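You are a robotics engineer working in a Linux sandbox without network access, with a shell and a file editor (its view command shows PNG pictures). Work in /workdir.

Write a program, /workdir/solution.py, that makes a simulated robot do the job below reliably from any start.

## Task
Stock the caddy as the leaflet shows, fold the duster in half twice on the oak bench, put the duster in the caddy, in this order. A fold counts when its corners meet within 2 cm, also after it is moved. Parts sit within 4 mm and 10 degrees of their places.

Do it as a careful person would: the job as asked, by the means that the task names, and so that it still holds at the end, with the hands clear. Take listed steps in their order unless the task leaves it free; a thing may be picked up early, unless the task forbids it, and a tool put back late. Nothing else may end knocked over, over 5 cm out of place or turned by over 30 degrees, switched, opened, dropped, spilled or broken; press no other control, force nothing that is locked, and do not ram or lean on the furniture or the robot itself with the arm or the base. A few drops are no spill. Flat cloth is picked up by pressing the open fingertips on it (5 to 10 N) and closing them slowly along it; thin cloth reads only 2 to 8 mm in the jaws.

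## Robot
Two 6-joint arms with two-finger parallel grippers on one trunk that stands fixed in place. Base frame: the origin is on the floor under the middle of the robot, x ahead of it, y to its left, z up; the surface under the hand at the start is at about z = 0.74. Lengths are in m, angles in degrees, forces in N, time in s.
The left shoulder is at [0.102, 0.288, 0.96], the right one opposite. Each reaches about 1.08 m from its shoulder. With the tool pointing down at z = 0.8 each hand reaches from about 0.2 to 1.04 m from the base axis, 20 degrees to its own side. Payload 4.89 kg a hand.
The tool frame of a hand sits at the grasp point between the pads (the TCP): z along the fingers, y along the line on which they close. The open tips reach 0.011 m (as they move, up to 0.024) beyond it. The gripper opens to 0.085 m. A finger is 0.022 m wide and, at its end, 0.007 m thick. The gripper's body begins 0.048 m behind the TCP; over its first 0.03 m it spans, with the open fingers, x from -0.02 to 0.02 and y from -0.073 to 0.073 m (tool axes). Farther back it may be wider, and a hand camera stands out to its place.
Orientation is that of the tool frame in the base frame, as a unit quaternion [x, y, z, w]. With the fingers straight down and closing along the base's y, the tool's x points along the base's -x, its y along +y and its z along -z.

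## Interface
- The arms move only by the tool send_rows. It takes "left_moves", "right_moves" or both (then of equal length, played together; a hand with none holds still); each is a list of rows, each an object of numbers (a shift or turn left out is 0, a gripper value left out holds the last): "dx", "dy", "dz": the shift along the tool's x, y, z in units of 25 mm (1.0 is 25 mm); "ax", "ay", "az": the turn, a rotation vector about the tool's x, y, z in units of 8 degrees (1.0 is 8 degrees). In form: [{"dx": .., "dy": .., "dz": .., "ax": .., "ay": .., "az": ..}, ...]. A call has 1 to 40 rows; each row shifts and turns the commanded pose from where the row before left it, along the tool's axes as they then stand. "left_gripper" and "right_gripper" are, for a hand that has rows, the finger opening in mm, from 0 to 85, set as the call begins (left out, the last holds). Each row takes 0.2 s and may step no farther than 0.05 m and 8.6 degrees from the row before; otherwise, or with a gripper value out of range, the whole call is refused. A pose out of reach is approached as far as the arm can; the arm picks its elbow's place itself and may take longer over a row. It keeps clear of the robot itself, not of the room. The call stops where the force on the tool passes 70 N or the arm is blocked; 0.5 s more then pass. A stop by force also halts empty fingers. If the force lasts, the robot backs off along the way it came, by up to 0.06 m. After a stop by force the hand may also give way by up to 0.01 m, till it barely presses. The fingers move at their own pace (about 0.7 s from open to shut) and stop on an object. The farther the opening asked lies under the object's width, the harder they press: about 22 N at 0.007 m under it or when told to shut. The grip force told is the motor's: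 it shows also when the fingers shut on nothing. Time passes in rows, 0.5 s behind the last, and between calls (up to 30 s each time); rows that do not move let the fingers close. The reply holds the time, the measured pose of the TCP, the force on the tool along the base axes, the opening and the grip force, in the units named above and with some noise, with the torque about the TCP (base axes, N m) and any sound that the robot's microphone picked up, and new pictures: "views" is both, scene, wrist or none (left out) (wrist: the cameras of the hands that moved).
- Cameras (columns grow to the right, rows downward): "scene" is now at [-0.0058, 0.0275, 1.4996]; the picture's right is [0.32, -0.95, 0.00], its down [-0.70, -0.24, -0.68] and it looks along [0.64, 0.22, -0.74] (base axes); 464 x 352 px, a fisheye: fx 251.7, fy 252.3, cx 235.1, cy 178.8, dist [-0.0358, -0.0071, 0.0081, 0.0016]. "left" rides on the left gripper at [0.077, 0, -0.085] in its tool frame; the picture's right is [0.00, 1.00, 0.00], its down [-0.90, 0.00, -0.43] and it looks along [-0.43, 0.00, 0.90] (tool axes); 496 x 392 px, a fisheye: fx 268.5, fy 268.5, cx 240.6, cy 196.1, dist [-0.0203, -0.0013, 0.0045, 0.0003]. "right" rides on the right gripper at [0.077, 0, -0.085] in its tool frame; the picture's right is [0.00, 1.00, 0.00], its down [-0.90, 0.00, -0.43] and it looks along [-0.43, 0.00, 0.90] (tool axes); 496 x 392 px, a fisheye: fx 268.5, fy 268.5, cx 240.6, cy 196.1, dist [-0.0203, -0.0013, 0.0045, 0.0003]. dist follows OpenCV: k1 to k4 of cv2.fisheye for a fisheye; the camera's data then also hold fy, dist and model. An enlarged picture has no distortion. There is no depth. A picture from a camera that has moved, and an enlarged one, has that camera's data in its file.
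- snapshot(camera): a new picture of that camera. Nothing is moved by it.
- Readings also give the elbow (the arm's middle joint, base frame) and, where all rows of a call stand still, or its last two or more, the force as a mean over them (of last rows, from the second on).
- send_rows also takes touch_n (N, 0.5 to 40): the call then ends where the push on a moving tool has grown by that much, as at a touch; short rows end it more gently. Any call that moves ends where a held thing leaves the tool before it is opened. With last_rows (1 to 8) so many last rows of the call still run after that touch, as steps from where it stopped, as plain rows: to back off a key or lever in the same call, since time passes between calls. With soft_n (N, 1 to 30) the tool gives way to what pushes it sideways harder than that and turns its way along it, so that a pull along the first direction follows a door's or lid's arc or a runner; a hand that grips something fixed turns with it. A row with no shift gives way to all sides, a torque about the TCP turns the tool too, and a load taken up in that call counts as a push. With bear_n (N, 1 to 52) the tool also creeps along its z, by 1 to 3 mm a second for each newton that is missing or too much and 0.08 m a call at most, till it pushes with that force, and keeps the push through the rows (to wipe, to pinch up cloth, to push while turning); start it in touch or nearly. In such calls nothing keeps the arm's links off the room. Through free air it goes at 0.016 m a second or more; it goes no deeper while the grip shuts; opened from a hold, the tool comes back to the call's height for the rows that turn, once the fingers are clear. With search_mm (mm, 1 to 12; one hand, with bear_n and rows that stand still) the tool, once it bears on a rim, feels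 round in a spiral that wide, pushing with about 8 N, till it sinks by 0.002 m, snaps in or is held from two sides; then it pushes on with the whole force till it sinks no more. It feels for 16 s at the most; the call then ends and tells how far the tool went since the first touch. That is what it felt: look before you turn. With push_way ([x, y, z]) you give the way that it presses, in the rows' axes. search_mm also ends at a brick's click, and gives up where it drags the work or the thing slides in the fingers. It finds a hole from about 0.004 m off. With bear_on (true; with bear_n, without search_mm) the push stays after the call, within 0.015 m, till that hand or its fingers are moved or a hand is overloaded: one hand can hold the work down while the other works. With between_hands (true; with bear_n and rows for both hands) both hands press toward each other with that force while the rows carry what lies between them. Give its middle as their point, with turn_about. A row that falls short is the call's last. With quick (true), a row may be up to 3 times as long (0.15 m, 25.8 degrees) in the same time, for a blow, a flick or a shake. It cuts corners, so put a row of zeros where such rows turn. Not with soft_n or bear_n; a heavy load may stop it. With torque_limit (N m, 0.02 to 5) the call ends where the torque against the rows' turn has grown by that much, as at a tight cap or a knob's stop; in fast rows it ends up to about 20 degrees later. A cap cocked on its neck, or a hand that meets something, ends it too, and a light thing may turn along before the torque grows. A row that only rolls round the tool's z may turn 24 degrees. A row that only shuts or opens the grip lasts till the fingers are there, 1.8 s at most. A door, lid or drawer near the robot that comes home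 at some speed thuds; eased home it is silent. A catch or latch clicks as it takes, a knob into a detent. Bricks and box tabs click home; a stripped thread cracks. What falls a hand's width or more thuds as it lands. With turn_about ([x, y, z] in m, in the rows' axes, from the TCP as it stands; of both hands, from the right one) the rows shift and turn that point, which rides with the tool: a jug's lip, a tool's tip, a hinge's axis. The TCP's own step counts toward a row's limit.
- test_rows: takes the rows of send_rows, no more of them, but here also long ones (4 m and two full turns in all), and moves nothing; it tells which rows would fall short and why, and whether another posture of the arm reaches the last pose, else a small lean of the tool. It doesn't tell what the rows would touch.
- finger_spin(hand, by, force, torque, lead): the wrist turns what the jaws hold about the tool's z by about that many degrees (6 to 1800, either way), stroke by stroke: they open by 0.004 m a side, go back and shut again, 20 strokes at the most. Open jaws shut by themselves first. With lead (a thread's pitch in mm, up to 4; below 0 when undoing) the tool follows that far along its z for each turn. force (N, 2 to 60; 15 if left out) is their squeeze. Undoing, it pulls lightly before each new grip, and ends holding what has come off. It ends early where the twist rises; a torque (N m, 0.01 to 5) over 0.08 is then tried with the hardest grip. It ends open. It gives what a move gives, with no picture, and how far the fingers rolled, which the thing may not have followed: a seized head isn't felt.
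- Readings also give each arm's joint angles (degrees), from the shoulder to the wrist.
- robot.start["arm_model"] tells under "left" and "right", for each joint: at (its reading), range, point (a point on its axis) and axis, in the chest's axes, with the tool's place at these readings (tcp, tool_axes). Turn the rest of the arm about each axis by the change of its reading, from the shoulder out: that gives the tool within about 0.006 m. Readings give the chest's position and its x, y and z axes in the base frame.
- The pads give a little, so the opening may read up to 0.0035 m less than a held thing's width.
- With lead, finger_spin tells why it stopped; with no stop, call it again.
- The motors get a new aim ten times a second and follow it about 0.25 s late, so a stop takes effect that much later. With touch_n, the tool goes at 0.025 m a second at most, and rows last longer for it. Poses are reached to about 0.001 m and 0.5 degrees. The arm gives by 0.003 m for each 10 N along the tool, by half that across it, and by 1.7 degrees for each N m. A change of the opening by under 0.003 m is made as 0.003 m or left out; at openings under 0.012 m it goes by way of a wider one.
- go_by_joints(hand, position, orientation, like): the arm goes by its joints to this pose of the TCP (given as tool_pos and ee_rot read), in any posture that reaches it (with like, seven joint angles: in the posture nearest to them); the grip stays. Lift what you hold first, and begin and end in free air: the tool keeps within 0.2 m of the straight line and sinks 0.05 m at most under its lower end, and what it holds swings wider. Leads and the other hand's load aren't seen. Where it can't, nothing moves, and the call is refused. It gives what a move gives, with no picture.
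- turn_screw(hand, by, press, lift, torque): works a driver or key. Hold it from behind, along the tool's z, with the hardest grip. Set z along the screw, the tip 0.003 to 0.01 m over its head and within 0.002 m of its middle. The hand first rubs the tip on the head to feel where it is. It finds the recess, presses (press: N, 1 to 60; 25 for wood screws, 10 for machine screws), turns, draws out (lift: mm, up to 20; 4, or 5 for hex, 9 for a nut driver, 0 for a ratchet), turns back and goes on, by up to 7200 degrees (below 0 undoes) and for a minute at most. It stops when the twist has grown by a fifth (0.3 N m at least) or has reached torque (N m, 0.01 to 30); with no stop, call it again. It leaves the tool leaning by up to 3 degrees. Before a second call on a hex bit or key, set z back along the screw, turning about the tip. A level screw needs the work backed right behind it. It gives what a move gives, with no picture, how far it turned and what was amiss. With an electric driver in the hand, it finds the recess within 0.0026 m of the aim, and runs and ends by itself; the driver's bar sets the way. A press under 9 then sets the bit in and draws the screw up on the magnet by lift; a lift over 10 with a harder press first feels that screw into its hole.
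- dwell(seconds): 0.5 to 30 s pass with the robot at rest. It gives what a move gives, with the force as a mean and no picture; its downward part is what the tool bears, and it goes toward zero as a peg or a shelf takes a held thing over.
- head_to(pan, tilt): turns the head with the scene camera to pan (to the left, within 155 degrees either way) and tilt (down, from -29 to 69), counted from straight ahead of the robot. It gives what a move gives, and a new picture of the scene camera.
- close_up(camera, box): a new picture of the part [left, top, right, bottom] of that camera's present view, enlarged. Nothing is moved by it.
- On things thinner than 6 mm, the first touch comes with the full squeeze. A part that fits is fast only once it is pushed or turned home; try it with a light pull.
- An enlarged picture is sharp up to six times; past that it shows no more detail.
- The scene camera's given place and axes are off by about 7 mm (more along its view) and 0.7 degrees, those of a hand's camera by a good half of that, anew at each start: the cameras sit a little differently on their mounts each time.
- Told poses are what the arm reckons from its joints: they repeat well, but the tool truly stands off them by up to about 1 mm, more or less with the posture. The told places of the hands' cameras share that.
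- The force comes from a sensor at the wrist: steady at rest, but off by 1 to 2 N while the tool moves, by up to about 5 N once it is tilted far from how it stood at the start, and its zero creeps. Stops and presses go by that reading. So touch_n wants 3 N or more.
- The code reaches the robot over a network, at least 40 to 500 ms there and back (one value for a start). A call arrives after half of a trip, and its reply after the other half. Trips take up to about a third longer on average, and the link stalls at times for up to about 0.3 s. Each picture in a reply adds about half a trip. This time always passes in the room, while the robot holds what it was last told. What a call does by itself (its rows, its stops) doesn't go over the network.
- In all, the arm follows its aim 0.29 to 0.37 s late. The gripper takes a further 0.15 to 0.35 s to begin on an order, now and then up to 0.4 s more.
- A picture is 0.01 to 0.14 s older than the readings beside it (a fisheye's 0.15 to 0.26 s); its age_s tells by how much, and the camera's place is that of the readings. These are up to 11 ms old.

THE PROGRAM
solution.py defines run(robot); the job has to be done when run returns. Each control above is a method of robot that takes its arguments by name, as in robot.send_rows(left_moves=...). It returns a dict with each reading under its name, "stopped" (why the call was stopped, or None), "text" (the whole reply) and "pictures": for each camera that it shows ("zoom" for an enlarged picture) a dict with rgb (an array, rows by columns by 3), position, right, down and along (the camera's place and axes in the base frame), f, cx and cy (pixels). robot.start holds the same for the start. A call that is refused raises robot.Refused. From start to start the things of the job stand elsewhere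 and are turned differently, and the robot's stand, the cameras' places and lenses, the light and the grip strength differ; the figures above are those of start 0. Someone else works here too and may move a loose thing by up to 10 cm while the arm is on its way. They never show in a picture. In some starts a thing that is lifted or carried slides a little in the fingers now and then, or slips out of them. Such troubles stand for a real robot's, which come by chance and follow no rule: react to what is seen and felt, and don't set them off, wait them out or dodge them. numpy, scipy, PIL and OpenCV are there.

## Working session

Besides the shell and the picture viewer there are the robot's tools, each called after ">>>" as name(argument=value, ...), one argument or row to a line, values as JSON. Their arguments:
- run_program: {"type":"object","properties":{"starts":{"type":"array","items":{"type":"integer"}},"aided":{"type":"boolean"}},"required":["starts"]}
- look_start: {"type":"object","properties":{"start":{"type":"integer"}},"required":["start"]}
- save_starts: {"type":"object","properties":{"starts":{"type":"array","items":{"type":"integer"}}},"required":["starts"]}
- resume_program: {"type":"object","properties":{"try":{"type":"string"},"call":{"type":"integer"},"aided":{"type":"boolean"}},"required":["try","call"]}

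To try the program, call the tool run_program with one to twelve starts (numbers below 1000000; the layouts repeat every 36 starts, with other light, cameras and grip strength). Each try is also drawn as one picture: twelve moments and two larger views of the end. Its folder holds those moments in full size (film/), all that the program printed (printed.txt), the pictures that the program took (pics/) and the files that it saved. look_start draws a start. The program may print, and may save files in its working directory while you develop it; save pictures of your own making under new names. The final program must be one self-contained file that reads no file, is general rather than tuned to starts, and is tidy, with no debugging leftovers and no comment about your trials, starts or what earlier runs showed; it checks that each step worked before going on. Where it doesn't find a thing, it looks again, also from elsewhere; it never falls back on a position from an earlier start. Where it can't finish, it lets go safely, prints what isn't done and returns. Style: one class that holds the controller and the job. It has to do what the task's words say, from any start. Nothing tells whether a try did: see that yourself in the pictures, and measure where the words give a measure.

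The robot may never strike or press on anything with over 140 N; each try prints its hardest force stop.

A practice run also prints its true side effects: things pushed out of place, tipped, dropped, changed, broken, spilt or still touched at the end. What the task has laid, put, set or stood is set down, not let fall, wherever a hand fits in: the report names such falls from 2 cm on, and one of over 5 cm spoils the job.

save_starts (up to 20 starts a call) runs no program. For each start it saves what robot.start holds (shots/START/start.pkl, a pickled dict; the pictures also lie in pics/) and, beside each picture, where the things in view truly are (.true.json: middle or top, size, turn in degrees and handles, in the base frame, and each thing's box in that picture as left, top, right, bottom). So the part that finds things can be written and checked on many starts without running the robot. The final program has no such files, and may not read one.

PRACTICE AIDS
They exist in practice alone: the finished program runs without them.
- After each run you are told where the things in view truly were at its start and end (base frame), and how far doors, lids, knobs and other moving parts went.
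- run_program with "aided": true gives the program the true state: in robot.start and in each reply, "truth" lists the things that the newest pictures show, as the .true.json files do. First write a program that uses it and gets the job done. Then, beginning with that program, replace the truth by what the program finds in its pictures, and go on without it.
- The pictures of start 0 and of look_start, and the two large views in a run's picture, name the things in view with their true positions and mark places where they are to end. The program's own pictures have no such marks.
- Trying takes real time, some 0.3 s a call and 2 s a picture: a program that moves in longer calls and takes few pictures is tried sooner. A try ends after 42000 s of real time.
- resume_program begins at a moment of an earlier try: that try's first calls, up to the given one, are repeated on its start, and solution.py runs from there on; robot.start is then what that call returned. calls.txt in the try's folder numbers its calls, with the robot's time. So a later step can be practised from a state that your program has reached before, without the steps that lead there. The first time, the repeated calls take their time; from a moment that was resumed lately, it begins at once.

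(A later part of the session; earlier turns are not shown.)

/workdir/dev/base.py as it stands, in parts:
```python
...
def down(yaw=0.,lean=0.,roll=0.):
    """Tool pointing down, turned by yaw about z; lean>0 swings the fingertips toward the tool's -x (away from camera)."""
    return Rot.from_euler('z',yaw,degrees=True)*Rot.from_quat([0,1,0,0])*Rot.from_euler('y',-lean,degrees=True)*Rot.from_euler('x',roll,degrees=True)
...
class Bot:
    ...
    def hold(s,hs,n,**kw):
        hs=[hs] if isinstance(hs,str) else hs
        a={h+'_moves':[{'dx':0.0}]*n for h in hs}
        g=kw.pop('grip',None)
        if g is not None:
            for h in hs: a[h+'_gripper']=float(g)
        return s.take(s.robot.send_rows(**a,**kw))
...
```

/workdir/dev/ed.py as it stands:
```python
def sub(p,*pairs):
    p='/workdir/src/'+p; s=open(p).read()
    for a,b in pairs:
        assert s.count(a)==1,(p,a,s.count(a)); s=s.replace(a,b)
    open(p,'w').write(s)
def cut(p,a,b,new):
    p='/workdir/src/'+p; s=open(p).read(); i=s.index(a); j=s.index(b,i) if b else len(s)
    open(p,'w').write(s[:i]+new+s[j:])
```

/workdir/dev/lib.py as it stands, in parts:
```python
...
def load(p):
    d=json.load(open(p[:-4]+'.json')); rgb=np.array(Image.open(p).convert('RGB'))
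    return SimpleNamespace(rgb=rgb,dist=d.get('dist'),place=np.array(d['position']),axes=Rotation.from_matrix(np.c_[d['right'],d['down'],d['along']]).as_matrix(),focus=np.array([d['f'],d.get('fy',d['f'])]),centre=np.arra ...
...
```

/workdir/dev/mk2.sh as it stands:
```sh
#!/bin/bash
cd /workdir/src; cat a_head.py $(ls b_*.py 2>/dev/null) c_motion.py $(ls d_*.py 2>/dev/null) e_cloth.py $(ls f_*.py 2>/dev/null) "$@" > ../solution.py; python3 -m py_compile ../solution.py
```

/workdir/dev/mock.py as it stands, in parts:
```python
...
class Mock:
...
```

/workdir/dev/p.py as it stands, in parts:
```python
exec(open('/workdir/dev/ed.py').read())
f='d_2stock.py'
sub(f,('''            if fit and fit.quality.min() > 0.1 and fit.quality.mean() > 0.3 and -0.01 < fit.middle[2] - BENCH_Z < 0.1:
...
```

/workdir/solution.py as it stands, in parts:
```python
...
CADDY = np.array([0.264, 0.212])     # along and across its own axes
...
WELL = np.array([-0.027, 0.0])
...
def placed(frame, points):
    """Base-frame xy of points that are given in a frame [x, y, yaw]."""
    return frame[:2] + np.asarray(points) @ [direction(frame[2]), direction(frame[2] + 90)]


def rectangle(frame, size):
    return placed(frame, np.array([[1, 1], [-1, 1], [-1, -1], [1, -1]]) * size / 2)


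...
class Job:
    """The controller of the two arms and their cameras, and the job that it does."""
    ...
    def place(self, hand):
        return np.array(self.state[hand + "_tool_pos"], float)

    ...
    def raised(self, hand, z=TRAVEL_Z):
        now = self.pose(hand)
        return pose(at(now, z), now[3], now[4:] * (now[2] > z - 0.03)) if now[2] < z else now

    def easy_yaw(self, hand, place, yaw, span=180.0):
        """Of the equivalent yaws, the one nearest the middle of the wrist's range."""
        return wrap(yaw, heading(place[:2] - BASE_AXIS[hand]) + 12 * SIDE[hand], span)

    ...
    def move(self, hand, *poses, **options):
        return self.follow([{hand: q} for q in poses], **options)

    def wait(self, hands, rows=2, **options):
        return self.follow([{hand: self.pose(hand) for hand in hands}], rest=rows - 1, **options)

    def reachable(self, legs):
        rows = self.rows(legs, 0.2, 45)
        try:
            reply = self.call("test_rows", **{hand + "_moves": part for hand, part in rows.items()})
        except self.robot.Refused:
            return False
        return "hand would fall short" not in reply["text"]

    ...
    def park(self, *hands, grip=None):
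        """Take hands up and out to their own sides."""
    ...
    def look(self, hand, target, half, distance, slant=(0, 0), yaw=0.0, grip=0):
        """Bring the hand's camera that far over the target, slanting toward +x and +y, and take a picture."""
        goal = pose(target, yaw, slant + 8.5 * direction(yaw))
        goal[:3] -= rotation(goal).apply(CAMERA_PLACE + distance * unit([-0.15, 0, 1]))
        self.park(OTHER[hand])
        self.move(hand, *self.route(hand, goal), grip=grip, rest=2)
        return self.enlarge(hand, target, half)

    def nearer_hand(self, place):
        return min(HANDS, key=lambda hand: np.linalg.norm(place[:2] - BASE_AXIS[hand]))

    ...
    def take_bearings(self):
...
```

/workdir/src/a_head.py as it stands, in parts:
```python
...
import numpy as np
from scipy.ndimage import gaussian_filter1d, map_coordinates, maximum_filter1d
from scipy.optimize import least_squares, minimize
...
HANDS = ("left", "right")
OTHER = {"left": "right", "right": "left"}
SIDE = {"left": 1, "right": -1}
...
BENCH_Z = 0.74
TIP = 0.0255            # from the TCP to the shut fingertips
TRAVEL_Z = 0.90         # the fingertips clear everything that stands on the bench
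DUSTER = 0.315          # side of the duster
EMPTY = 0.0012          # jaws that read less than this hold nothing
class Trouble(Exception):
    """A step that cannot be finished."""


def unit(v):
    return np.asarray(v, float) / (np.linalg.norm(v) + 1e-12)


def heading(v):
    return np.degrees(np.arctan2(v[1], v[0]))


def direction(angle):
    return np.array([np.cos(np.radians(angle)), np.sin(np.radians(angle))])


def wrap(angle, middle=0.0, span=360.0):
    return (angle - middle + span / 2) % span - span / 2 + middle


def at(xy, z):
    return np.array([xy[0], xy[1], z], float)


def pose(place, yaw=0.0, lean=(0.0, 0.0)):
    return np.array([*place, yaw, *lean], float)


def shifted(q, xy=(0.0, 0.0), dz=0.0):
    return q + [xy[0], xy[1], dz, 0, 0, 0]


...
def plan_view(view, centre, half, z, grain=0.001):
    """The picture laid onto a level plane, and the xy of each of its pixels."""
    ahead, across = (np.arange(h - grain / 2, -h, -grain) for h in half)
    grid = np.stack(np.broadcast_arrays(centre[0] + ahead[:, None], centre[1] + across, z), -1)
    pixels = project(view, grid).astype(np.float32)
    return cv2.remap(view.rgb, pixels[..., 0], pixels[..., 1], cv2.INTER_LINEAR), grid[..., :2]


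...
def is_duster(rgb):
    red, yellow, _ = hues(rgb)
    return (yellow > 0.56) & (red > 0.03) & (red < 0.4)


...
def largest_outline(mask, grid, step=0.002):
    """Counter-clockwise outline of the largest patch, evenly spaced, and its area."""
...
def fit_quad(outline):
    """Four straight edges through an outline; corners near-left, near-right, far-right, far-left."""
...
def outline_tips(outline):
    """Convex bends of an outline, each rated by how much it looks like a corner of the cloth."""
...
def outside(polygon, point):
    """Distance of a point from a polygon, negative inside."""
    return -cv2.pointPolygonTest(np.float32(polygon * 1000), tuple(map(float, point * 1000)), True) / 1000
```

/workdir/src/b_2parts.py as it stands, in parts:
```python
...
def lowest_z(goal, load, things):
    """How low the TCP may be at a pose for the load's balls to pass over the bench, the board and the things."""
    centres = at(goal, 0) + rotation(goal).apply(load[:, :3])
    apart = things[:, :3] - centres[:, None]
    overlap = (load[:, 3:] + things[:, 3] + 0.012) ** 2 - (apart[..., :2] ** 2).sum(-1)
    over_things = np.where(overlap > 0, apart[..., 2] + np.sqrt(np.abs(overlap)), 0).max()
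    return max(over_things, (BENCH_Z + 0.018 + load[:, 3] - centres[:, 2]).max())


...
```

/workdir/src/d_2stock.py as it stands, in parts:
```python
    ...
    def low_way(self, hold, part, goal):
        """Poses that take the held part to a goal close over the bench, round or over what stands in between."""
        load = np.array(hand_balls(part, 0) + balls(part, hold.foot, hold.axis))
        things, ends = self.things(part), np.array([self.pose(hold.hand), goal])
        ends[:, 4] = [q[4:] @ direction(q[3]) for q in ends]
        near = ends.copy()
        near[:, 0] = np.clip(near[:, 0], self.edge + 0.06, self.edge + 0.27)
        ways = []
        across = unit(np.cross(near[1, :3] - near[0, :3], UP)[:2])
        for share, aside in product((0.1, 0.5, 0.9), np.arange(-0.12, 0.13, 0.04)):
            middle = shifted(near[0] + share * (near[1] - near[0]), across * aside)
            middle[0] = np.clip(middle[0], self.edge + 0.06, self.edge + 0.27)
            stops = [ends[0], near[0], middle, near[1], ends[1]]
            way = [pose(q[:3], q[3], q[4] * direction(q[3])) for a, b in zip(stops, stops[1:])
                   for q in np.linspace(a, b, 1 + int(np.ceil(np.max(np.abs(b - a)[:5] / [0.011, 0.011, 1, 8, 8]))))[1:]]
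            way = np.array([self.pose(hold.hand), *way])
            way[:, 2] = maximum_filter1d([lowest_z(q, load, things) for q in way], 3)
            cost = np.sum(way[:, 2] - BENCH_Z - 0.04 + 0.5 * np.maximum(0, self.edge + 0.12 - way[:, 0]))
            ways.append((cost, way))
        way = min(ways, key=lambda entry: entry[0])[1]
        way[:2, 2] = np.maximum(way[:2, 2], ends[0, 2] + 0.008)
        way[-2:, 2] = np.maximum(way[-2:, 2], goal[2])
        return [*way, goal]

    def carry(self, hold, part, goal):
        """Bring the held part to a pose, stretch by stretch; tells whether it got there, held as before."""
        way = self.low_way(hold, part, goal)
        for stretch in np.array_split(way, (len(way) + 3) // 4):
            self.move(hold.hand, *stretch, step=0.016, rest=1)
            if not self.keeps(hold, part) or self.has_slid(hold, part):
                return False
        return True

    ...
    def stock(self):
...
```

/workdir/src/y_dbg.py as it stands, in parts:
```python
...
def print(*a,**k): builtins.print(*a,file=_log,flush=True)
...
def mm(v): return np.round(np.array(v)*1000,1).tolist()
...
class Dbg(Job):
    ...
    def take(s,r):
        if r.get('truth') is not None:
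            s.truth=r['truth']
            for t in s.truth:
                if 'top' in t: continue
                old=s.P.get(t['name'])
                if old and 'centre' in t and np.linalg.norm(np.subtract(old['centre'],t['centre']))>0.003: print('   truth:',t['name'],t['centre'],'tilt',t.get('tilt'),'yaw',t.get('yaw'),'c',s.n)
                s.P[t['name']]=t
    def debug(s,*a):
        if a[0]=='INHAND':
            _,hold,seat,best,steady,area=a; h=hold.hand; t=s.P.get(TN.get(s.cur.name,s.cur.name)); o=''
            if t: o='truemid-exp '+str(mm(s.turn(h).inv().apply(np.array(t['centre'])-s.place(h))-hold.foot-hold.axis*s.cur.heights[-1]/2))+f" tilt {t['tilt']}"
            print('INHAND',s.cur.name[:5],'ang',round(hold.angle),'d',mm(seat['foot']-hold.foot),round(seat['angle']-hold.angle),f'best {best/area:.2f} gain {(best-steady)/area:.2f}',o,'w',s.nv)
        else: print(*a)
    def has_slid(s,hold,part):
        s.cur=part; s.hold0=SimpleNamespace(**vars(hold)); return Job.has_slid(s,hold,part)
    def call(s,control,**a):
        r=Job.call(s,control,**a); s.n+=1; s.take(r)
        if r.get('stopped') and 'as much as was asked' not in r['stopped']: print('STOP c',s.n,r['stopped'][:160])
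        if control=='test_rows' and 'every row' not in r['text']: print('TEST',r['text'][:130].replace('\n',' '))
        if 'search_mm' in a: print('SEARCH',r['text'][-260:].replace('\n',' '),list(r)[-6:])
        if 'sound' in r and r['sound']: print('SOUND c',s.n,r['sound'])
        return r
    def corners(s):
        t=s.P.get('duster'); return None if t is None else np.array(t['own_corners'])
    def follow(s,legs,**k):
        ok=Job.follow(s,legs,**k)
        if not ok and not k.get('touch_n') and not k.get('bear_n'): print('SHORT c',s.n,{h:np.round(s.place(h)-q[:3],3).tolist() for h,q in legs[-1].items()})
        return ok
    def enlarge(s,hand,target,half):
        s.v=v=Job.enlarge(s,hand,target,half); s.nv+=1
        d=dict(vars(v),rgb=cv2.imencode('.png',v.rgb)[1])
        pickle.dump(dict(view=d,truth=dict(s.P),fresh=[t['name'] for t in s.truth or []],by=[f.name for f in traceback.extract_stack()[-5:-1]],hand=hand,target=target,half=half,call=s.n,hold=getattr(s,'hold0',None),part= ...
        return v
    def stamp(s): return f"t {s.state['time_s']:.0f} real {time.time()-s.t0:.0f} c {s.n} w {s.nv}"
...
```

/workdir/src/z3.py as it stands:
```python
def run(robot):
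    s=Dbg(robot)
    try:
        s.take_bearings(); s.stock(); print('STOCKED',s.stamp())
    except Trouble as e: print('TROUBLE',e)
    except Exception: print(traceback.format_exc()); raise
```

```bash
cd /workdir; cat > /tmp/e.py <<'EOF'
exec(open('/workdir/dev/ed.py').read())
sub('a_head.py',('import gaussian_filter1d, map_coordinates','import gaussian_filter1d, grey_closing, map_coordinates'),
('''    """A step that cannot be finished."""
''','''    """A step that cannot be finished."""


class Mishap(Exception):
    """Something has gone wrong with the duster, so that it has to be spread out anew."""
'''))
sub('b_2parts.py',('np.sqrt(np.abs(overlap)), 0).max()','np.sqrt(np.abs(overlap)) + 0.012, 0).max()'))
sub('d_2stock.py',('(len(way) + 3) // 4','(len(way) + 2) // 3'),
('''        way[-2:, 2] = np.maximum(way[-2:, 2], goal[2])
''','''        way[-2:, 2] = np.maximum(way[-2:, 2], goal[2])
        way[:, 2] = grey_closing(way[:, 2], 5)
'''))
EOF
python /tmp/e.py; cat > src/e_cloth.py <<'EOF'

    # ---------------------------------------------------------------- handling the duster

    def survey(self, offset=(0.03, 0), half=(0.23, 0.28), distance=0.48, lift=0.001, hand=None):
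        """The duster's outline and area, seen from above a point that is counted from the work place."""
        target = self.work + [*offset, lift]
        view = self.look(hand or self.nearer_hand(target), target, (*half, 0), distance)
        picture, grid = plan_view(view, target, half, target[2])
        return largest_outline(is_duster(picture), grid)

    def find_duster(self):
        """The duster's outline and area, at the work place or else anywhere on the bench."""
        for offset in ((0.03, 0), (0.03, -0.28), (0.03, 0.28), (0.15, -0.3), (0.15, 0.3)):
            outline, area = self.survey(offset)
            if area > 0.004:
                return outline, area
        raise Trouble("the duster is not to be seen")

    def measure(self, *where):
        """The four edges of the folded duster."""
        outline, area = self.survey(*where, hand="right")
        if area < 0.015:
            raise Mishap("the duster does not lie where it was laid")
        return fit_quad(outline)

    def room_to_pinch(self, spot, yaw):
        fingers = [spot + direction(yaw + 90) * reach for reach in (-0.03, 0, 0.03)]
        things = [thing for thing in (self.board, rectangle(self.caddy, CADDY)) if thing is not None]
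        clear = all(outside(thing, finger) > 0.018 for thing in things for finger in fingers)
        return clear and all(-0.01 < finger[0] - self.edge < 0.33 for finger in fingers)

    def approach(self, grips, height):
        """Legs that bring the hands down over grips, {hand: (spot, yaw)}."""
        legs = [{hand: self.raised(hand) for hand in grips}]
        if len(grips) == 2:
            middle = (grips["left"][0] + grips["right"][0]) / 2
            wide = {hand: spot + 0.3 * (spot - middle) + [0, 0.04 * SIDE[hand]] for hand, (spot, _) in grips.items()}
            legs.append({hand: pose(at(wide[hand], TRAVEL_Z + 0.04), yaw) for hand, (_, yaw) in grips.items()})
        return legs + [{hand: pose(at(spot, z), yaw) for hand, (spot, yaw) in grips.items()}
                       for z in (TRAVEL_Z, height)]

    def holding(self, hands=HANDS):
        return [hand for hand in hands if EMPTY < self.opening(hand) < 0.02]

    def pinch(self, grips, opening=50, force=7, come=True, floor=BENCH_Z):
        """Press the open fingertips on the cloth and close them along it; gives the hands that hold."""
        touch = floor + TIP - np.interp(opening, [45, 65], [0.001, 0.005])
        if not self.follow(self.approach(grips, touch + 0.012)[0 if come else -1:], grip=opening):
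            return []
        self.follow(self.approach(grips, touch)[-1:], step=0.004, bear_n=force, rest=1)
        if max(self.place(hand)[2] for hand in grips) > touch + 0.014:
            return []
        for width in (25, 0) if opening <= 60 else (50, 35, 20, 0):
            self.wait(grips, 3, grip=width, bear_n=force)
        self.follow([{hand: shifted(self.pose(hand), dz=0.012) for hand in grips}], rest=1)
        return self.holding(grips)

    def grab(self, grips, inward):
        """Pinch, and try again a little farther in with a hand that got nothing."""
        held = self.pinch(grips)
        for bite in (0.008, 0.016):
            again = {hand: (spot + inward[hand] * bite, yaw) for hand, (spot, yaw) in grips.items()
                     if hand not in held and np.linalg.norm(self.place(hand)[:2] - spot) < 0.02}
            if again:
                held += self.pinch(again, 65, come=False)
        loose = [hand for hand in grips if hand not in held]
        if loose:
            self.let_go(loose, np.zeros(2), 50)
        return held

    def tow(self, legs, **options):
        """Move hands that hold the duster, and make sure that they still do."""
        if not self.follow(legs, **options) or len(self.holding(legs[-1])) < len(legs[-1]):
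            raise Mishap("the duster slipped or could not be carried")

    def let_go(self, hands, away, opening=28):
        """Open, draw the fingers off the cloth and make sure that none of it came along."""
        for _ in range(3):
            self.wait(hands, grip=opening)
            low = {hand: self.pose(hand) for hand in hands}
            self.follow([{hand: shifted(q, away * reach, rise) for hand, q in low.items()}
                         for reach, rise in ((0.012, 0.006), (0.015, 0.04), (0.015, 0.1))], step=0.03)
            self.wait(hands, 3, grip=0)
            hands = self.holding(hands)
            if not hands:
                return
            self.follow([{hand: shifted(low[hand], dz=0.02) for hand in hands}])
            opening = 70

    def abreast(self, x, z, span, yaws, y=0.0, slew=0.0):
        """The hands of yaws side by side, about a point that is counted from the work place."""
        half = at(direction(90 + slew) * span / 2, 0)
        return {hand: pose(self.work + [x, y, z] + SIDE[hand] * half, yaw + slew) for hand, yaw in yaws.items()}

    def lifting(self, poses, x, height):
        """Legs that lift two grips and swing them side by side; also their span and their yaws there."""
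        line = (poses["left"] - poses["right"])[:2]
        middle = (poses["left"] + poses["right"])[:2] / 2 - self.work[:2]
        span, slew = np.linalg.norm(line), wrap(heading(line) - 90)
        yaws = {hand: poses[hand][3] - slew for hand in HANDS}
        legs = [self.abreast(middle[0] * (1 - t) + x * t, z, span, yaws, middle[1] * (1 - t), slew * (1 - t))
                for t, z in ((0, 0.12), (1 / 3, 0.2), (2 / 3, max(0.2, height - 0.06)), (1, height))]
        return legs, span, yaws

    def pair_grips(self, left, right):
        """Grips at two spots, with the jaws closing across the line between them."""
        line = heading(right - left)
        swing = wrap(-90 - line) / 2
        return {hand: (spot, self.easy_yaw(hand, spot, line + swing) - swing)
                for hand, spot in zip(HANDS, (left, right))}

    def trail_out(self, hand):
        """Let the duster hang from one hand and lay it out long across the bench."""
        self.park(OTHER[hand])
        yaw, side = self.pose(hand)[3], SIDE[hand]
        way = [(-0.07, 0.17, 0.47), (-0.07, 0.17, 0.41), (-0.06, 0.1, 0.36), (-0.03, -0.03, 0.2), (0, -0.155, 0.034)]
        self.move(hand, self.raised(hand, TRAVEL_Z + 0.03),
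                  *[pose(self.work + [x, y * side, z], yaw) for x, y, z in way])
        self.let_go([hand], np.array([0, -side]))

    def draw_over_edge(self, span, yaws, low, end):
        """Lower the hanging cloth in front of the bench and draw it over the edge, which smooths it."""
        high = self.place("right")[2] - BENCH_Z
        self.tow([self.abreast(-0.2, z, span, yaws) for z in (high, low)], step=0.035)
        way = [(-0.15, 0.055 + (low - 0.09) / 2), (-0.09, 0.045), (end, 0.031)]
        self.tow([self.abreast(x, z, span, yaws) for x, z in way], step=0.025)

    def hang_and_lay(self):
        """Let the duster hang from both hands, pull its upper edge taut and lay it down."""
        legs, span, yaws = self.lifting({hand: self.pose(hand) for hand in HANDS}, -0.135, 0.37)
        self.tow(legs, rest=1)
        if span < 0.32 and not self.follow([self.abreast(-0.135, 0.37, 0.33, yaws)], step=0.004, touch_n=3.5):
            span = np.linalg.norm(self.place("left") - self.place("right")) - 0.008
        else:
            span = max(span, 0.33)
        self.tow([self.abreast(-0.135, 0.37, span, yaws)], step=0.01)
        self.draw_over_edge(span, yaws, 0.14, 0.125)
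        self.let_go(HANDS, np.array([1, 0]))

    def ranked_pairs(self, outline, area, tried):
        """Pairs of tips to hang the duster by, the most promising first; tried lists the last hangings."""
        tips, ranked = outline_tips(outline), []
        for i, one in enumerate(tips):
            for other in tips[:i]:
                line, middle = one.place - other.place, (one.place + other.place) / 2
                length = np.linalg.norm(line)
                if not 0.22 < length < 0.42:
                    continue
                off = np.abs((outline - one.place) @ [-line[1], line[0]]) / length
                bulge = min(off[other.index:one.index].max(), np.r_[off[:other.index], off[one.index:]].max())
                score = one.merit + other.merit
                if area < 0.042 and not tried:
                    score = score / 2 + length / 0.03
                else:
                    score -= max(0, (0.305 if area > 0.07 else 0.28) - length) / 0.015
                    score -= max(0, length - 0.335) / 0.02 + min(bulge, 0.04) / 0.04 + 6 * middle[0]
                    score -= 4 * sum(abs(area - then) < 0.004 and np.linalg.norm(middle - there) < 0.04
                                     for then, there in tried)
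                ranked.append((score, one, other))
        return [pair for _, *pair in sorted(ranked, key=lambda entry: -entry[0])]

    def take_two(self, outline, area, tried):
        """Pinch the best pair of tips that the hands can get at; None if there is none."""
        for pair in self.ranked_pairs(outline, area, tried)[:8]:
            pair.sort(key=lambda tip: -tip.place[1])
            for left, right in (pair, pair[::-1]):
                if left.place[1] - right.place[1] < -0.06:
                    continue
                for bite in (0.027, 0.04):
                    grips = self.pair_grips(*(tip.place + tip.inward * bite for tip in (left, right)))
                    if all(self.room_to_pinch(*grip) for grip in grips.values()):
                        legs = self.approach(grips, BENCH_Z + TIP)
                        if self.reachable(legs + self.lifting(legs[-1], -0.135, 0.37)[0]):
                            tried.append((area, (left.place + right.place) / 2))
                            return self.grab(grips, {"left": left.inward, "right": right.inward})
                        break
        return None

    def take_one(self, outline, boldness):
        """Pinch the sharpest tip that a hand can get at."""
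        tips = outline_tips(outline)
        tips.sort(key=lambda tip: tip.bend / 40 - np.linalg.norm(tip.place - outline.mean(0)) / 0.03
                  + tip.place[0] / 0.06 + boldness * self.dice.normal())
        first = self.nearer_hand(self.work)
        for bite in (0.027, 0.05):
            for tip in tips:
                spot = tip.place + tip.inward * bite
                for hand in (first, OTHER[first]):
                    grips = {hand: (spot, self.easy_yaw(hand, spot, heading(tip.inward)))}
                    if self.room_to_pinch(*grips[hand]):
                        self.park(OTHER[hand])
                        if self.reachable(self.approach(grips, BENCH_Z + TIP)):
                            return self.grab(grips, {hand: tip.inward})
        return []

    def spread_out(self):
        """Hang the duster up and lay it down until it lies open; gives its edges."""
        tried = None
        for attempt in range(24):
            outline, area = self.find_duster()
            if area > 0.07:
                sheet = fit_quad(outline)
                self.debug("SHEET", sheet)
                if sheet.edges[0] > DUSTER - 0.008 and sheet.edges[2] > DUSTER - 0.017 and sheet.stray < 0.02:
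                    return sheet
            held = None if tried is None or len(tried) > 4 else self.take_two(outline, area, tried)
            if held is None:
                held = self.take_one(outline, min(attempt / 8, 1))
            if len(held) == 2:
                self.hang_and_lay()
            elif held:
                self.trail_out(held[0])
                tried = []
        raise Trouble("the duster would not lie open")

    def first_fold(self, sheet):
        """Pinch the middles of the side hems, let the halves hang together and lay them down."""
        near_left, near_right, far_right, far_left = sheet.corners
        left = near_left + unit(far_left - near_left) * (DUSTER / 2 + 0.001)
        right = near_right + unit(far_right - near_right) * (DUSTER / 2 + 0.001)
        inset = unit(right - left) * 0.02
        if len(self.pinch(self.pair_grips(left + inset, right - inset), self.wide)) < 2:
            raise Mishap("the hems were not caught")
        poses = {hand: self.pose(hand) for hand in HANDS}
        legs, span, yaws = self.lifting(poses, -0.1, 0.21)
        self.tow([{hand: shifted(q, dz=0.17) for hand, q in poses.items()}, legs[-1]], step=0.025, rest=2)
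        self.draw_over_edge(span, yaws, 0.09, 0.06)
        self.let_go(HANDS, np.array([1, 0]), 20)
        return self.measure((-0.01, 0), (0.15, 0.21), 0.38, 0.003)

    def second_fold(self, strip):
        """Pinch the middle of the strip, let its halves hang together, turn them and lay them down."""
        near_left, near_right, far_right, far_left = strip.corners
        yaw = heading(near_left + far_left - near_right - far_right) - 90
        if not self.pinch({"right": (strip.corners.mean(0), yaw)}, self.wide, 9):
            raise Mishap("the strip was not caught")
        self.tow([{"right": shifted(self.pose("right"), dz=0.17)}, self.abreast(-0.1, 0.21, 0, {"right": 90})],
                 step=0.025, rest=2)
        self.draw_over_edge(0, {"right": 90}, 0.09, 0.06)
        self.let_go(["right"], np.array([1, 0]), 24)
        return self.measure((-0.01, 0), (0.14, 0.14), 0.32, 0.006)

    def stow(self, packet):
        """Turn the packet's folded edge up between the pads and draw it over the rim into the well."""
        hand = "right"
        _, _, far_right, far_left = packet.corners
        yaw = heading(far_left - far_right)
        inward = direction(yaw + 90)
        grips = {hand: ((far_left + far_right) / 2 + inward * 0.008, yaw)}
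        self.follow(self.approach(grips, BENCH_Z + TIP + 0.016), grip=42)
        self.follow(self.approach(grips, BENCH_Z + TIP)[-1:], step=0.004, bear_n=3, rest=1)
        for width in (32, 22, 12, 0):
            self.move(hand, shifted(self.pose(hand), inward * 0.005), step=0.0026, bear_n=3, grip=width,
                      rest=0 if width else 2)
        held = self.pose(hand)
        self.tow([{hand: shifted(held, inward * reach, rise)} for reach, rise in ((0.01, 0.05), (0.05, 0.17))],
                 step=0.02, rest=2)
        way = [(0.16, 0.196), (0.09, 0.156), (0.02, 0.116), (-0.052, 0.066), (-0.052, 0.042)]
        self.tow([{hand: pose(at(placed(self.caddy, WELL + [0, y]), BENCH_Z + z), self.caddy[2])} for y, z in way],
                 step=0.02)
        self.let_go([hand], direction(self.caddy[2] - 90) * 0.3, 26)
        return self.measure(placed(self.caddy, WELL) - self.work[:2], (0.13, 0.14), 0.34, 0.012)
EOF
python - <<'EOF'
exec(open('/workdir/dev/ed.py').read())
sub('y_dbg.py',('''        else: print(*a)
''','''        elif a[0]=='SHEET': s.quad('SHEET',a[1])
        else: print(*a)
    cap=2500; wide=50
    def quad(s,tag,q):
        C=s.corners(); o=f"{tag} edges {mm(q.edges)} stray {mm(q.stray)} gaps {mm(q.gaps)} rel {mm(q.corners-s.work[:2])}"
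        if C is not None:
            D=np.linalg.norm(C[:,None]-C,axis=-1)*1000
            o+=f"\\n     TRUE {mm(C-s.work)} d01,12,23,30,02,13 {np.round([D[0,1],D[1,2],D[2,3],D[3,0],D[0,2],D[1,3]]).astype(int).tolist()}"
        print(o,s.stamp())
    def survey(s,*a,**k):
        r=Job.survey(s,*a,**k); t=s.P.get('duster'); print('SURVEY area %.4f'%r[1],t and t.get('open'),s.stamp()); return r
    def measure(s,*a):
        q=Job.measure(s,*a); s.quad('MEASURE '+traceback.extract_stack()[-2].name,q); return q
    def pinch(s,grips,*a,**k):
        r=Job.pinch(s,grips,*a,**k); C=s.corners()
        print('PINCH',{h:(mm(sp-s.work[:2]),round(y),round(s.opening(h)*1000,1),None if C is None else round(1000*np.hypot(*(C[:,:2]-sp).T).min())) for h,(sp,y) in grips.items()},r,s.stamp()); return r
'''),
('''        r=Job.call(s,control,**a); s.n+=1; s.take(r)
''','''        if s.state['time_s']>s.cap: raise KeyError('time cap')
        r=Job.call(s,control,**a); s.n+=1; s.take(r)
'''),("pose=s.pose(hand))","work=s.work,board=s.board,edge=s.edge,mount=s.mount,pose=s.pose(hand))"))
open('/workdir/src/z3.py','w').write('''
def run(robot):
    s=Dbg(robot); s.cap=1100
    try:
        s.take_bearings(); s.stock(); print('STOCKED',s.stamp())
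    except (Trouble,KeyError) as e: print('TROUBLE',e)
    except Exception: print(traceback.format_exc()); raise
''')
open('/workdir/src/z4.py','w').write('''
def run(robot):
    s=Dbg(robot); s.cap=520; s.wide=(50,58)[int(robot.start['pictures']['left']['f']*1000)%2]; print('WIDE',s.wide)
    try:
        s.take_bearings(); s.stow(s.second_fold(s.first_fold(s.spread_out()))); print('DONE',s.stamp())
    except (Trouble,KeyError,Mishap) as e: print('TROUBLE',e)
    except Exception: print(traceback.format_exc()); raise
''')
EOF
bash dev/mk2.sh y_dbg.py z4.py; python -c "
import json;print([t for t in json.load(open('/workdir/shots/0/pics/000_scene.true.json'))['things'] if t['name']=='duster'])"; cat > /tmp/mk.py <<'EOF'
exec(open('/workdir/dev/mock.py').read().split("if __name__")[0])
os.makedirs('/tmp/mock',exist_ok=True); os.chdir('/tmp/mock')
sp=importlib.util.spec_from_file_location('sol','/workdir/solution.py'); m=importlib.util.module_from_spec(sp); sp.loader.exec_module(m)
r=Mock(0); s=m.Dbg(r); s.work=m.at(r.W,0.74); s.edge=s.work[0]-0.168; s.caddy=np.r_[s.work[:2]+[0.02,-0.335],0]; s.board=None
out,area=s.find_duster(); q=m.fit_quad(out); print(q.edges)
print(s.take_two(out,area,[])); s.hang_and_lay(); print(s.take_one(out,0.5)); s.trail_out('left')
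st=s.first_fold(q); p=s.second_fold(st)
try: s.stow(p)
except m.Mishap as e: print(e)
print(r.calls)
EOF
python /tmp/mk.py
```

```text
[{'name': 'duster', 'centre': [0.638, 0.136, 0.759], 'corners': [[0.549, 0.187, 0.741], [0.565, 0.077, 0.77], [0.695, 0.052, 0.75], [0.715, 0.201, 0.751]], 'top_z': 0.791, 'own_corners': [[0.581, 0.111, 0.741], [0.549, 0.187, 0.741], [0.624, 0.12, 0.776], [0.659, 0.075, 0.741]], 'lies_open': 0.21, 'box': [242, 169, 285, 207]}]
[0.3068 0.306  0.3066 0.306 ]
['left', 'right']
['left']
the duster does not lie where it was laid
113
```

>>> run_program(
  starts=[180,181,184,185,187,191,199,200,201,202,203,210],
  aided=true,
)

```text
start 180: the program ran to its end; ended at 344 s after 146 calls; force stops 0; side effects: none; picture: runs/028_start180/film.png
truly, at the start (base frame, m): stubby brush middle [0.499, 0.344, 0.786], turned -158.0 degrees; air puffer middle [0.643, 0.434, 0.795], turned 141.0 degrees; cleaner bottle middle [0.582, 0.459, 0.785], turned 41.0 degrees; swab tube middle [0.435, 0.467, 0.783], turned -29.0 degrees; duster middle [0.638, 0.136, 0.759], its own corners [[0.581, 0.111, 0.741], [0.549, 0.187, 0.741], [0.624, 0.12, 0.776], [0.659, 0.075, 0.741]], 21% lying open; oak bench top [0.678, 0.08, 0.74], turned -90.0 degrees; caddy top [0.521, -0.225, 0.746], turned -90.0 degrees; cleaning job board middle [0.548, 0.415, 0.744], turned -90.0 degrees; caddy middle [0.548, -0.225, 0.755], turned -90.0 degrees; leaflet middle [0.846, 0.062, 0.873], turned -99.0 degrees
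truly, at the end (base frame, m): stubby brush middle [0.499, 0.344, 0.786], turned -158.0 degrees; air puffer middle [0.643, 0.434, 0.795], turned 141.0 degrees; cleaner bottle middle [0.582, 0.459, 0.785], turned 41.0 degrees; swab tube middle [0.435, 0.467, 0.783], turned -29.0 degrees; duster middle [0.531, -0.215, 0.752], its own corners [[0.475, -0.126, 0.758], [0.459, -0.149, 0.747], [0.446, -0.14, 0.747], [0.508, -0.116, 0.77]], 28% lying open; oak bench top [0.678, 0.08, 0.74], turned -90.0 degrees; caddy top [0.521, -0.225, 0.746], turned -90.0 degrees; caddy middle [0.548, -0.225, 0.755], turned -90.0 degrees; cleaning job board middle [0.548, 0.415, 0.744], turned -90.0 degrees; leaflet middle [0.846, 0.062, 0.873], turned -99.0 degrees

start 181: the program ran to its end; ended at 262 s after 112 calls; force stops 0; side effects: none; picture: runs/028_start181/film.png
truly, at the start (base frame, m): stubby brush middle [0.679, 0.363, 0.786], turned -134.0 degrees; air puffer middle [0.487, 0.298, 0.795], turned -100.0 degrees; cleaner bottle middle [0.474, 0.385, 0.785], turned 51.0 degrees; swab tube middle [0.609, 0.349, 0.783], turned -93.0 degrees; duster middle [0.688, 0.004, 0.761], its own corners [[0.632, -0.032, 0.741], [0.588, 0.053, 0.741], [0.728, -0.046, 0.779], [0.7, -0.05, 0.745]], 21% lying open; caddy top [0.571, -0.325, 0.746], turned -90.0 degrees; cleaning job board middle [0.59, 0.311, 0.744], turned -91.0 degrees; caddy middle [0.598, -0.325, 0.755], turned -90.0 degrees
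truly, at the end (base frame, m): stubby brush middle [0.679, 0.363, 0.786], turned -134.0 degrees; air puffer middle [0.487, 0.298, 0.795], turned -100.0 degrees; cleaner bottle middle [0.474, 0.385, 0.785], turned 51.0 degrees; swab tube middle [0.609, 0.349, 0.783], turned -93.0 degrees; duster middle [0.584, -0.314, 0.755], its own corners [[0.496, -0.236, 0.747], [0.511, -0.252, 0.748], [0.568, -0.219, 0.775], [0.562, -0.226, 0.778]], 28% lying open; oak bench top [0.728, -0.02, 0.74], turned -90.0 degrees; caddy top [0.571, -0.325, 0.746], turned -90.0 degrees; caddy middle [0.598, -0.325, 0.755], turned -90.0 degrees; cleaning job board middle [0.59, 0.311, 0.744], turned -91.0 degrees

start 184: the program ran to its end; ended at 265 s after 112 calls; force stops 0; side effects: none; picture: runs/028_start184/film.png
truly, at the start (base frame, m): stubby brush middle [0.639, 0.45, 0.786], turned -144.0 degrees; air puffer middle [0.513, 0.48, 0.795], turned -8.0 degrees; cleaner bottle middle [0.668, 0.387, 0.785], turned 97.0 degrees; swab tube middle [0.597, 0.461, 0.783], turned 119.0 degrees; duster middle [0.718, 0.129, 0.762], its own corners [[0.663, 0.102, 0.741], [0.637, 0.184, 0.741], [0.799, 0.139, 0.741], [0.748, 0.027, 0.741]], 22% lying open; caddy top [0.621, -0.175, 0.746], turned -90.0 degrees; cleaning job board middle [0.623, 0.431, 0.744], turned -103.0 degrees; caddy middle [0.648, -0.175, 0.755], turned -90.0 degrees
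truly, at the end (base frame, m): stubby brush middle [0.639, 0.45, 0.786], turned -144.0 degrees; air puffer middle [0.513, 0.48, 0.795], turned -8.0 degrees; cleaner bottle middle [0.668, 0.387, 0.785], turned 97.0 degrees; swab tube middle [0.597, 0.461, 0.783], turned 119.0 degrees; duster middle [0.623, -0.176, 0.751], its own corners [[0.551, -0.1, 0.748], [0.552, -0.104, 0.747], [0.534, -0.115, 0.752], [0.547, -0.098, 0.75]], 28% lying open; oak bench top [0.778, 0.13, 0.74], turned -90.0 degrees; caddy top [0.621, -0.175, 0.746], turned -90.0 degrees; caddy middle [0.648, -0.175, 0.755], turned -90.0 degrees; cleaning job board middle [0.623, 0.431, 0.744], turned -103.0 degrees

start 185: the program ran to its end; ended at 257 s after 112 calls; force stops 0; side effects: none; picture: runs/028_start185/film.png
truly, at the start (base frame, m): stubby brush middle [0.577, 0.311, 0.786], turned -43.0 degrees; air puffer middle [0.426, 0.362, 0.795], turned 84.0 degrees; cleaner bottle middle [0.454, 0.432, 0.785], turned 13.0 degrees; swab tube middle [0.665, 0.39, 0.783], turned 20.0 degrees; duster middle [0.619, 0.037, 0.759], its own corners [[0.56, -0.011, 0.741], [0.527, 0.083, 0.741], [0.69, 0.0, 0.741], [0.666, -0.058, 0.741]], 22% lying open; oak bench top [0.678, 0.03, 0.74], turned -90.0 degrees; caddy top [0.521, -0.275, 0.746], turned -90.0 degrees; cleaning job board middle [0.548, 0.365, 0.744], turned -90.0 degrees; caddy middle [0.548, -0.275, 0.755], turned -90.0 degrees; leaflet middle [0.851, 0.035, 0.873], turned -96.0 degrees
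truly, at the end (base frame, m): stubby brush middle [0.577, 0.311, 0.786], turned -43.0 degrees; air puffer middle [0.426, 0.362, 0.795], turned 84.0 degrees; cleaner bottle middle [0.454, 0.432, 0.785], turned 13.0 degrees; swab tube middle [0.665, 0.39, 0.783], turned 20.0 degrees; duster middle [0.534, -0.261, 0.753], its own corners [[0.464, -0.188, 0.756], [0.456, -0.194, 0.753], [0.457, -0.184, 0.755], [0.51, -0.168, 0.771]], 27% lying open; oak bench top [0.678, 0.03, 0.74], turned -90.0 degrees; caddy top [0.521, -0.275, 0.746], turned -90.0 degrees; caddy middle [0.548, -0.275, 0.755], turned -90.0 degrees; cleaning job board middle [0.548, 0.365, 0.744], turned -90.0 degrees; leaflet middle [0.851, 0.035, 0.873], turned -96.0 degrees

start 187: the program ran to its end; ended at 382 s after 146 calls; force stops 0; side effects: none; picture: runs/028_start187/film.png
truly, at the start (base frame, m): stubby brush middle [0.58, 0.335, 0.786], turned 75.0 degrees; air puffer middle [0.772, 0.321, 0.795], turned -52.0 degrees; cleaner bottle middle [0.665, 0.342, 0.785], turned -105.0 degrees; swab tube middle [0.535, 0.411, 0.783], turned -122.0 degrees; duster middle [0.701, 0.087, 0.759], its own corners [[0.617, 0.042, 0.743], [0.614, 0.15, 0.741], [0.683, 0.078, 0.789], [0.701, -0.018, 0.741]], 22% lying open; oak bench top [0.778, 0.03, 0.74], turned -90.0 degrees; caddy top [0.621, -0.275, 0.746], turned -90.0 degrees; cleaning job board middle [0.648, 0.365, 0.744], turned -90.0 degrees; caddy middle [0.648, -0.275, 0.755], turned -90.0 degrees
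truly, at the end (base frame, m): stubby brush middle [0.58, 0.335, 0.786], turned 75.0 degrees; air puffer middle [0.772, 0.321, 0.795], turned -52.0 degrees; cleaner bottle middle [0.665, 0.342, 0.785], turned -105.0 degrees; swab tube middle [0.535, 0.411, 0.783], turned -122.0 degrees; duster middle [0.626, -0.237, 0.759], its own corners [[0.523, -0.228, 0.758], [0.641, -0.107, 0.743], [0.642, -0.103, 0.741], [0.568, -0.213, 0.747]], 32% lying open; oak bench top [0.778, 0.03, 0.74], turned -90.0 degrees; caddy top [0.621, -0.275, 0.746], turned -90.0 degrees; caddy middle [0.648, -0.275, 0.755], turned -90.0 degrees; cleaning job board middle [0.648, 0.365, 0.744], turned -90.0 degrees; leaflet middle [0.957, 0.007, 0.873], turned -89.0 degrees

start 191: the program ran to its end; ended at 410 s after 163 calls; force stops 0; side effects: none; picture: runs/028_start191/film.png
truly, at the start (base frame, m): stubby brush middle [0.706, 0.239, 0.786], turned -50.0 degrees; air puffer middle [0.658, 0.329, 0.795], turned -95.0 degrees; cleaner bottle middle [0.574, 0.37, 0.785], turned -78.0 degrees; swab tube middle [0.623, 0.257, 0.783], turned -23.0 degrees; duster middle [0.633, -0.03, 0.761], its own corners [[0.58, -0.069, 0.741], [0.535, 0.012, 0.743], [0.632, -0.047, 0.795], [0.679, -0.14, 0.741]], 22% lying open; oak bench top [0.728, -0.02, 0.74], turned -90.0 degrees; caddy top [0.571, -0.325, 0.746], turned -90.0 degrees; caddy middle [0.598, -0.325, 0.755], turned -90.0 degrees; cleaning job board middle [0.593, 0.312, 0.744], turned -90.0 degrees; leaflet middle [0.864, -0.035, 0.873], turned -94.0 degrees
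truly, at the end (base frame, m): stubby brush middle [0.706, 0.239, 0.786], turned -50.0 degrees; air puffer middle [0.658, 0.329, 0.795], turned -95.0 degrees; cleaner bottle middle [0.574, 0.37, 0.785], turned -78.0 degrees; swab tube middle [0.623, 0.257, 0.783], turned -23.0 degrees; duster middle [0.571, -0.325, 0.751], its own corners [[0.481, -0.269, 0.751], [0.491, -0.269, 0.747], [0.497, -0.246, 0.747], [0.511, -0.237, 0.754]], 28% lying open; oak bench top [0.728, -0.02, 0.74], turned -90.0 degrees; caddy top [0.571, -0.325, 0.746], turned -90.0 degrees; caddy middle [0.598, -0.325, 0.755], turned -90.0 degrees; cleaning job board middle [0.593, 0.312, 0.744], turned -90.0 degrees; leaflet middle [0.864, -0.035, 0.873], turned -94.0 degrees

start 199: the program ran to its end; ended at 274 s after 112 calls; force stops 0; side effects: none; picture: runs/028_start199/film.png
truly, at the start (base frame, m): stubby brush middle [0.449, 0.42, 0.786], turned 143.0 degrees; air puffer middle [0.629, 0.445, 0.795], turned 53.0 degrees; cleaner bottle middle [0.52, 0.475, 0.785], turned 163.0 degrees; swab tube middle [0.573, 0.465, 0.783], turned -62.0 degrees; duster middle [0.647, 0.155, 0.759], its own corners [[0.586, 0.107, 0.741], [0.547, 0.196, 0.747], [0.656, 0.119, 0.786], [0.716, 0.085, 0.741]], 21% lying open; oak bench top [0.678, 0.13, 0.74], turned -90.0 degrees; caddy top [0.521, -0.175, 0.746], turned -90.0 degrees; caddy middle [0.548, -0.175, 0.755], turned -90.0 degrees; cleaning job board middle [0.539, 0.432, 0.744], turned -96.0 degrees; leaflet middle [0.846, 0.233, 0.873], turned -81.0 degrees
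truly, at the end (base frame, m): stubby brush middle [0.449, 0.42, 0.786], turned 143.0 degrees; air puffer middle [0.629, 0.445, 0.795], turned 53.0 degrees; cleaner bottle middle [0.52, 0.475, 0.785], turned 163.0 degrees; swab tube middle [0.573, 0.465, 0.783], turned -62.0 degrees; duster middle [0.524, -0.171, 0.75], its own corners [[0.432, -0.118, 0.749], [0.459, -0.09, 0.747], [0.456, -0.089, 0.748], [0.47, -0.099, 0.77]], 28% lying open; oak bench top [0.678, 0.13, 0.74], turned -90.0 degrees; caddy top [0.521, -0.175, 0.746], turned -90.0 degrees; caddy middle [0.548, -0.175, 0.755], turned -90.0 degrees; cleaning job board middle [0.539, 0.432, 0.744], turned -96.0 degrees

start 200: the program ran to its end; ended at 357 s after 129 calls; force stops 0; side effects: none; picture: runs/028_start200/film.png
truly, at the start (base frame, m): stubby brush middle [0.635, 0.315, 0.786], turned -50.0 degrees; air puffer middle [0.575, 0.363, 0.795], turned 119.0 degrees; cleaner bottle middle [0.654, 0.38, 0.785], turned 6.0 degrees; swab tube middle [0.489, 0.259, 0.783], turned 29.0 degrees; duster middle [0.673, 0.027, 0.758], its own corners [[0.613, -0.005, 0.741], [0.573, 0.067, 0.741], [0.671, 0.001, 0.785], [0.709, -0.049, 0.741]], 20% lying open; oak bench top [0.728, -0.02, 0.74], turned -90.0 degrees; caddy top [0.571, -0.325, 0.746], turned -90.0 degrees; cleaning job board middle [0.575, 0.306, 0.744], turned -86.0 degrees; caddy middle [0.598, -0.325, 0.755], turned -90.0 degrees; leaflet middle [0.863, 0.055, 0.873], turned -85.0 degrees
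truly, at the end (base frame, m): stubby brush middle [0.635, 0.315, 0.786], turned -50.0 degrees; air puffer middle [0.575, 0.363, 0.795], turned 119.0 degrees; cleaner bottle middle [0.654, 0.38, 0.785], turned 6.0 degrees; swab tube middle [0.489, 0.259, 0.783], turned 29.0 degrees; duster middle [0.582, -0.322, 0.753], its own corners [[0.543, -0.226, 0.757], [0.534, -0.226, 0.757], [0.494, -0.255, 0.747], [0.528, -0.248, 0.754]], 28% lying open; oak bench top [0.728, -0.02, 0.74], turned -90.0 degrees; caddy top [0.571, -0.325, 0.746], turned -90.0 degrees; caddy middle [0.598, -0.325, 0.755], turned -90.0 degrees; cleaning job board middle [0.575, 0.306, 0.744], turned -86.0 degrees

start 201: the program ran to its end; ended at 362 s after 146 calls; force stops 0; side effects: none; picture: runs/028_start201/film.png
truly, at the start (base frame, m): stubby brush middle [0.66, 0.361, 0.786], turned 60.0 degrees; air puffer middle [0.579, 0.372, 0.795], turned 180.0 degrees; cleaner bottle middle [0.423, 0.393, 0.785], turned 11.0 degrees; swab tube middle [0.522, 0.349, 0.783], turned -94.0 degrees; duster middle [0.608, 0.079, 0.759], its own corners [[0.544, 0.026, 0.741], [0.499, 0.112, 0.741], [0.695, 0.07, 0.741], [0.625, -0.015, 0.742]], 25% lying open; oak bench top [0.678, 0.08, 0.74], turned -90.0 degrees; caddy top [0.521, -0.225, 0.746], turned -90.0 degrees; cleaning job board middle [0.54, 0.392, 0.744], turned -100.0 degrees; caddy middle [0.548, -0.225, 0.755], turned -90.0 degrees; leaflet middle [0.835, 0.139, 0.873], turned -101.0 degrees
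truly, at the end (base frame, m): stubby brush middle [0.66, 0.361, 0.786], turned 60.0 degrees; air puffer middle [0.579, 0.372, 0.795], turned 180.0 degrees; cleaner bottle middle [0.423, 0.393, 0.785], turned 11.0 degrees; swab tube middle [0.522, 0.349, 0.783], turned -94.0 degrees; duster middle [0.518, -0.214, 0.75], its own corners [[0.442, -0.141, 0.758], [0.446, -0.135, 0.748], [0.445, -0.142, 0.747], [0.439, -0.15, 0.747]], 25% lying open; oak bench top [0.678, 0.08, 0.74], turned -90.0 degrees; caddy top [0.521, -0.225, 0.746], turned -90.0 degrees; caddy middle [0.548, -0.225, 0.755], turned -90.0 degrees; cleaning job board middle [0.54, 0.392, 0.744], turned -100.0 degrees

start 202: the program ran to its end; ended at 282 s after 112 calls; force stops 0; side effects: none; picture: runs/028_start202/film.png
truly, at the start (base frame, m): stubby brush middle [0.493, 0.339, 0.786], turned 45.0 degrees; air puffer middle [0.668, 0.241, 0.795], turned -75.0 degrees; cleaner bottle middle [0.543, 0.32, 0.785], turned -101.0 degrees; swab tube middle [0.654, 0.387, 0.783], turned -114.0 degrees; duster middle [0.606, -0.007, 0.757], its own corners [[0.545, -0.045, 0.741], [0.492, 0.009, 0.744], [0.672, -0.014, 0.741], [0.618, -0.083, 0.746]], 25% lying open; oak bench top [0.678, -0.02, 0.74], turned -90.0 degrees; caddy top [0.521, -0.325, 0.746], turned -90.0 degrees; caddy middle [0.548, -0.325, 0.755], turned -90.0 degrees; cleaning job board middle [0.548, 0.315, 0.744], turned -90.0 degrees; leaflet middle [0.863, 0.05, 0.873], turned -95.0 degrees
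truly, at the end (base frame, m): stubby brush middle [0.493, 0.339, 0.786], turned 45.0 degrees; air puffer middle [0.668, 0.241, 0.795], turned -75.0 degrees; cleaner bottle middle [0.543, 0.32, 0.785], turned -101.0 degrees; swab tube middle [0.654, 0.387, 0.783], turned -114.0 degrees; duster middle [0.531, -0.311, 0.754], its own corners [[0.495, -0.229, 0.747], [0.456, -0.246, 0.747], [0.444, -0.239, 0.747], [0.497, -0.216, 0.771]], 27% lying open; oak bench top [0.678, -0.02, 0.74], turned -90.0 degrees; caddy top [0.521, -0.325, 0.746], turned -90.0 degrees; caddy middle [0.548, -0.325, 0.755], turned -90.0 degrees; cleaning job board middle [0.548, 0.315, 0.744], turned -90.0 degrees

start 203: the program ran to its end; ended at 290 s after 112 calls; force stops 0; side effects: none; picture: runs/028_start203/film.png
truly, at the start (base frame, m): stubby brush middle [0.675, 0.386, 0.786], turned -141.0 degrees; air puffer middle [0.568, 0.428, 0.795], turned 125.0 degrees; cleaner bottle middle [0.656, 0.435, 0.785], turned -86.0 degrees; swab tube middle [0.489, 0.286, 0.783], turned 144.0 degrees; duster middle [0.635, 0.096, 0.761], its own corners [[0.574, 0.032, 0.742], [0.548, 0.137, 0.747], [0.641, 0.07, 0.798], [0.634, 0.023, 0.741]], 20% lying open; oak bench top [0.678, 0.03, 0.74], turned -90.0 degrees; caddy top [0.521, -0.275, 0.746], turned -90.0 degrees; cleaning job board middle [0.566, 0.359, 0.744], turned -88.0 degrees; caddy middle [0.548, -0.275, 0.755], turned -90.0 degrees; leaflet middle [0.846, 0.015, 0.873], turned -87.0 degrees
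truly, at the end (base frame, m): stubby brush middle [0.675, 0.386, 0.786], turned -141.0 degrees; air puffer middle [0.568, 0.428, 0.795], turned 125.0 degrees; cleaner bottle middle [0.656, 0.435, 0.785], turned -86.0 degrees; swab tube middle [0.489, 0.286, 0.783], turned 144.0 degrees; duster middle [0.514, -0.273, 0.751], its own corners [[0.43, -0.21, 0.748], [0.434, -0.218, 0.747], [0.423, -0.22, 0.763], [0.443, -0.194, 0.749]], 27% lying open; oak bench top [0.678, 0.03, 0.74], turned -90.0 degrees; caddy top [0.521, -0.275, 0.746], turned -90.0 degrees; caddy middle [0.548, -0.275, 0.755], turned -90.0 degrees; cleaning job board middle [0.566, 0.359, 0.744], turned -88.0 degrees; leaflet middle [0.846, 0.015, 0.873], turned -87.0 degrees

start 210: the program ran to its end; ended at 343 s after 129 calls; force stops 0; side effects: none; picture: runs/028_start210/film.png
truly, at the start (base frame, m): stubby brush middle [0.428, 0.379, 0.786], turned -46.0 degrees; air puffer middle [0.624, 0.477, 0.795], turned 162.0 degrees; cleaner bottle middle [0.554, 0.369, 0.785], turned 150.0 degrees; swab tube middle [0.449, 0.488, 0.783], turned -84.0 degrees; duster middle [0.586, 0.073, 0.765], its own corners [[0.539, 0.035, 0.741], [0.49, 0.108, 0.743], [0.593, 0.055, 0.799], [0.655, -0.02, 0.747]], 20% lying open; oak bench top [0.678, 0.08, 0.74], turned -90.0 degrees; caddy top [0.521, -0.225, 0.746], turned -90.0 degrees; cleaning job board middle [0.548, 0.415, 0.744], turned -90.0 degrees; caddy middle [0.548, -0.225, 0.755], turned -90.0 degrees; leaflet middle [0.852, 0.146, 0.873], turned -90.0 degrees
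truly, at the end (base frame, m): stubby brush middle [0.428, 0.379, 0.786], turned -46.0 degrees; air puffer middle [0.624, 0.477, 0.795], turned 162.0 degrees; cleaner bottle middle [0.554, 0.369, 0.785], turned 150.0 degrees; swab tube middle [0.449, 0.488, 0.783], turned -84.0 degrees; duster middle [0.532, -0.181, 0.76], its own corners [[0.563, -0.056, 0.741], [0.57, -0.059, 0.746], [0.441, -0.142, 0.747], [0.457, -0.144, 0.749]], 29% lying open; oak bench top [0.678, 0.08, 0.74], turned -90.0 degrees; caddy top [0.521, -0.225, 0.746], turned -90.0 degrees; caddy middle [0.548, -0.225, 0.755], turned -90.0 degrees; cleaning job board middle [0.548, 0.415, 0.744], turned -90.0 degrees
```

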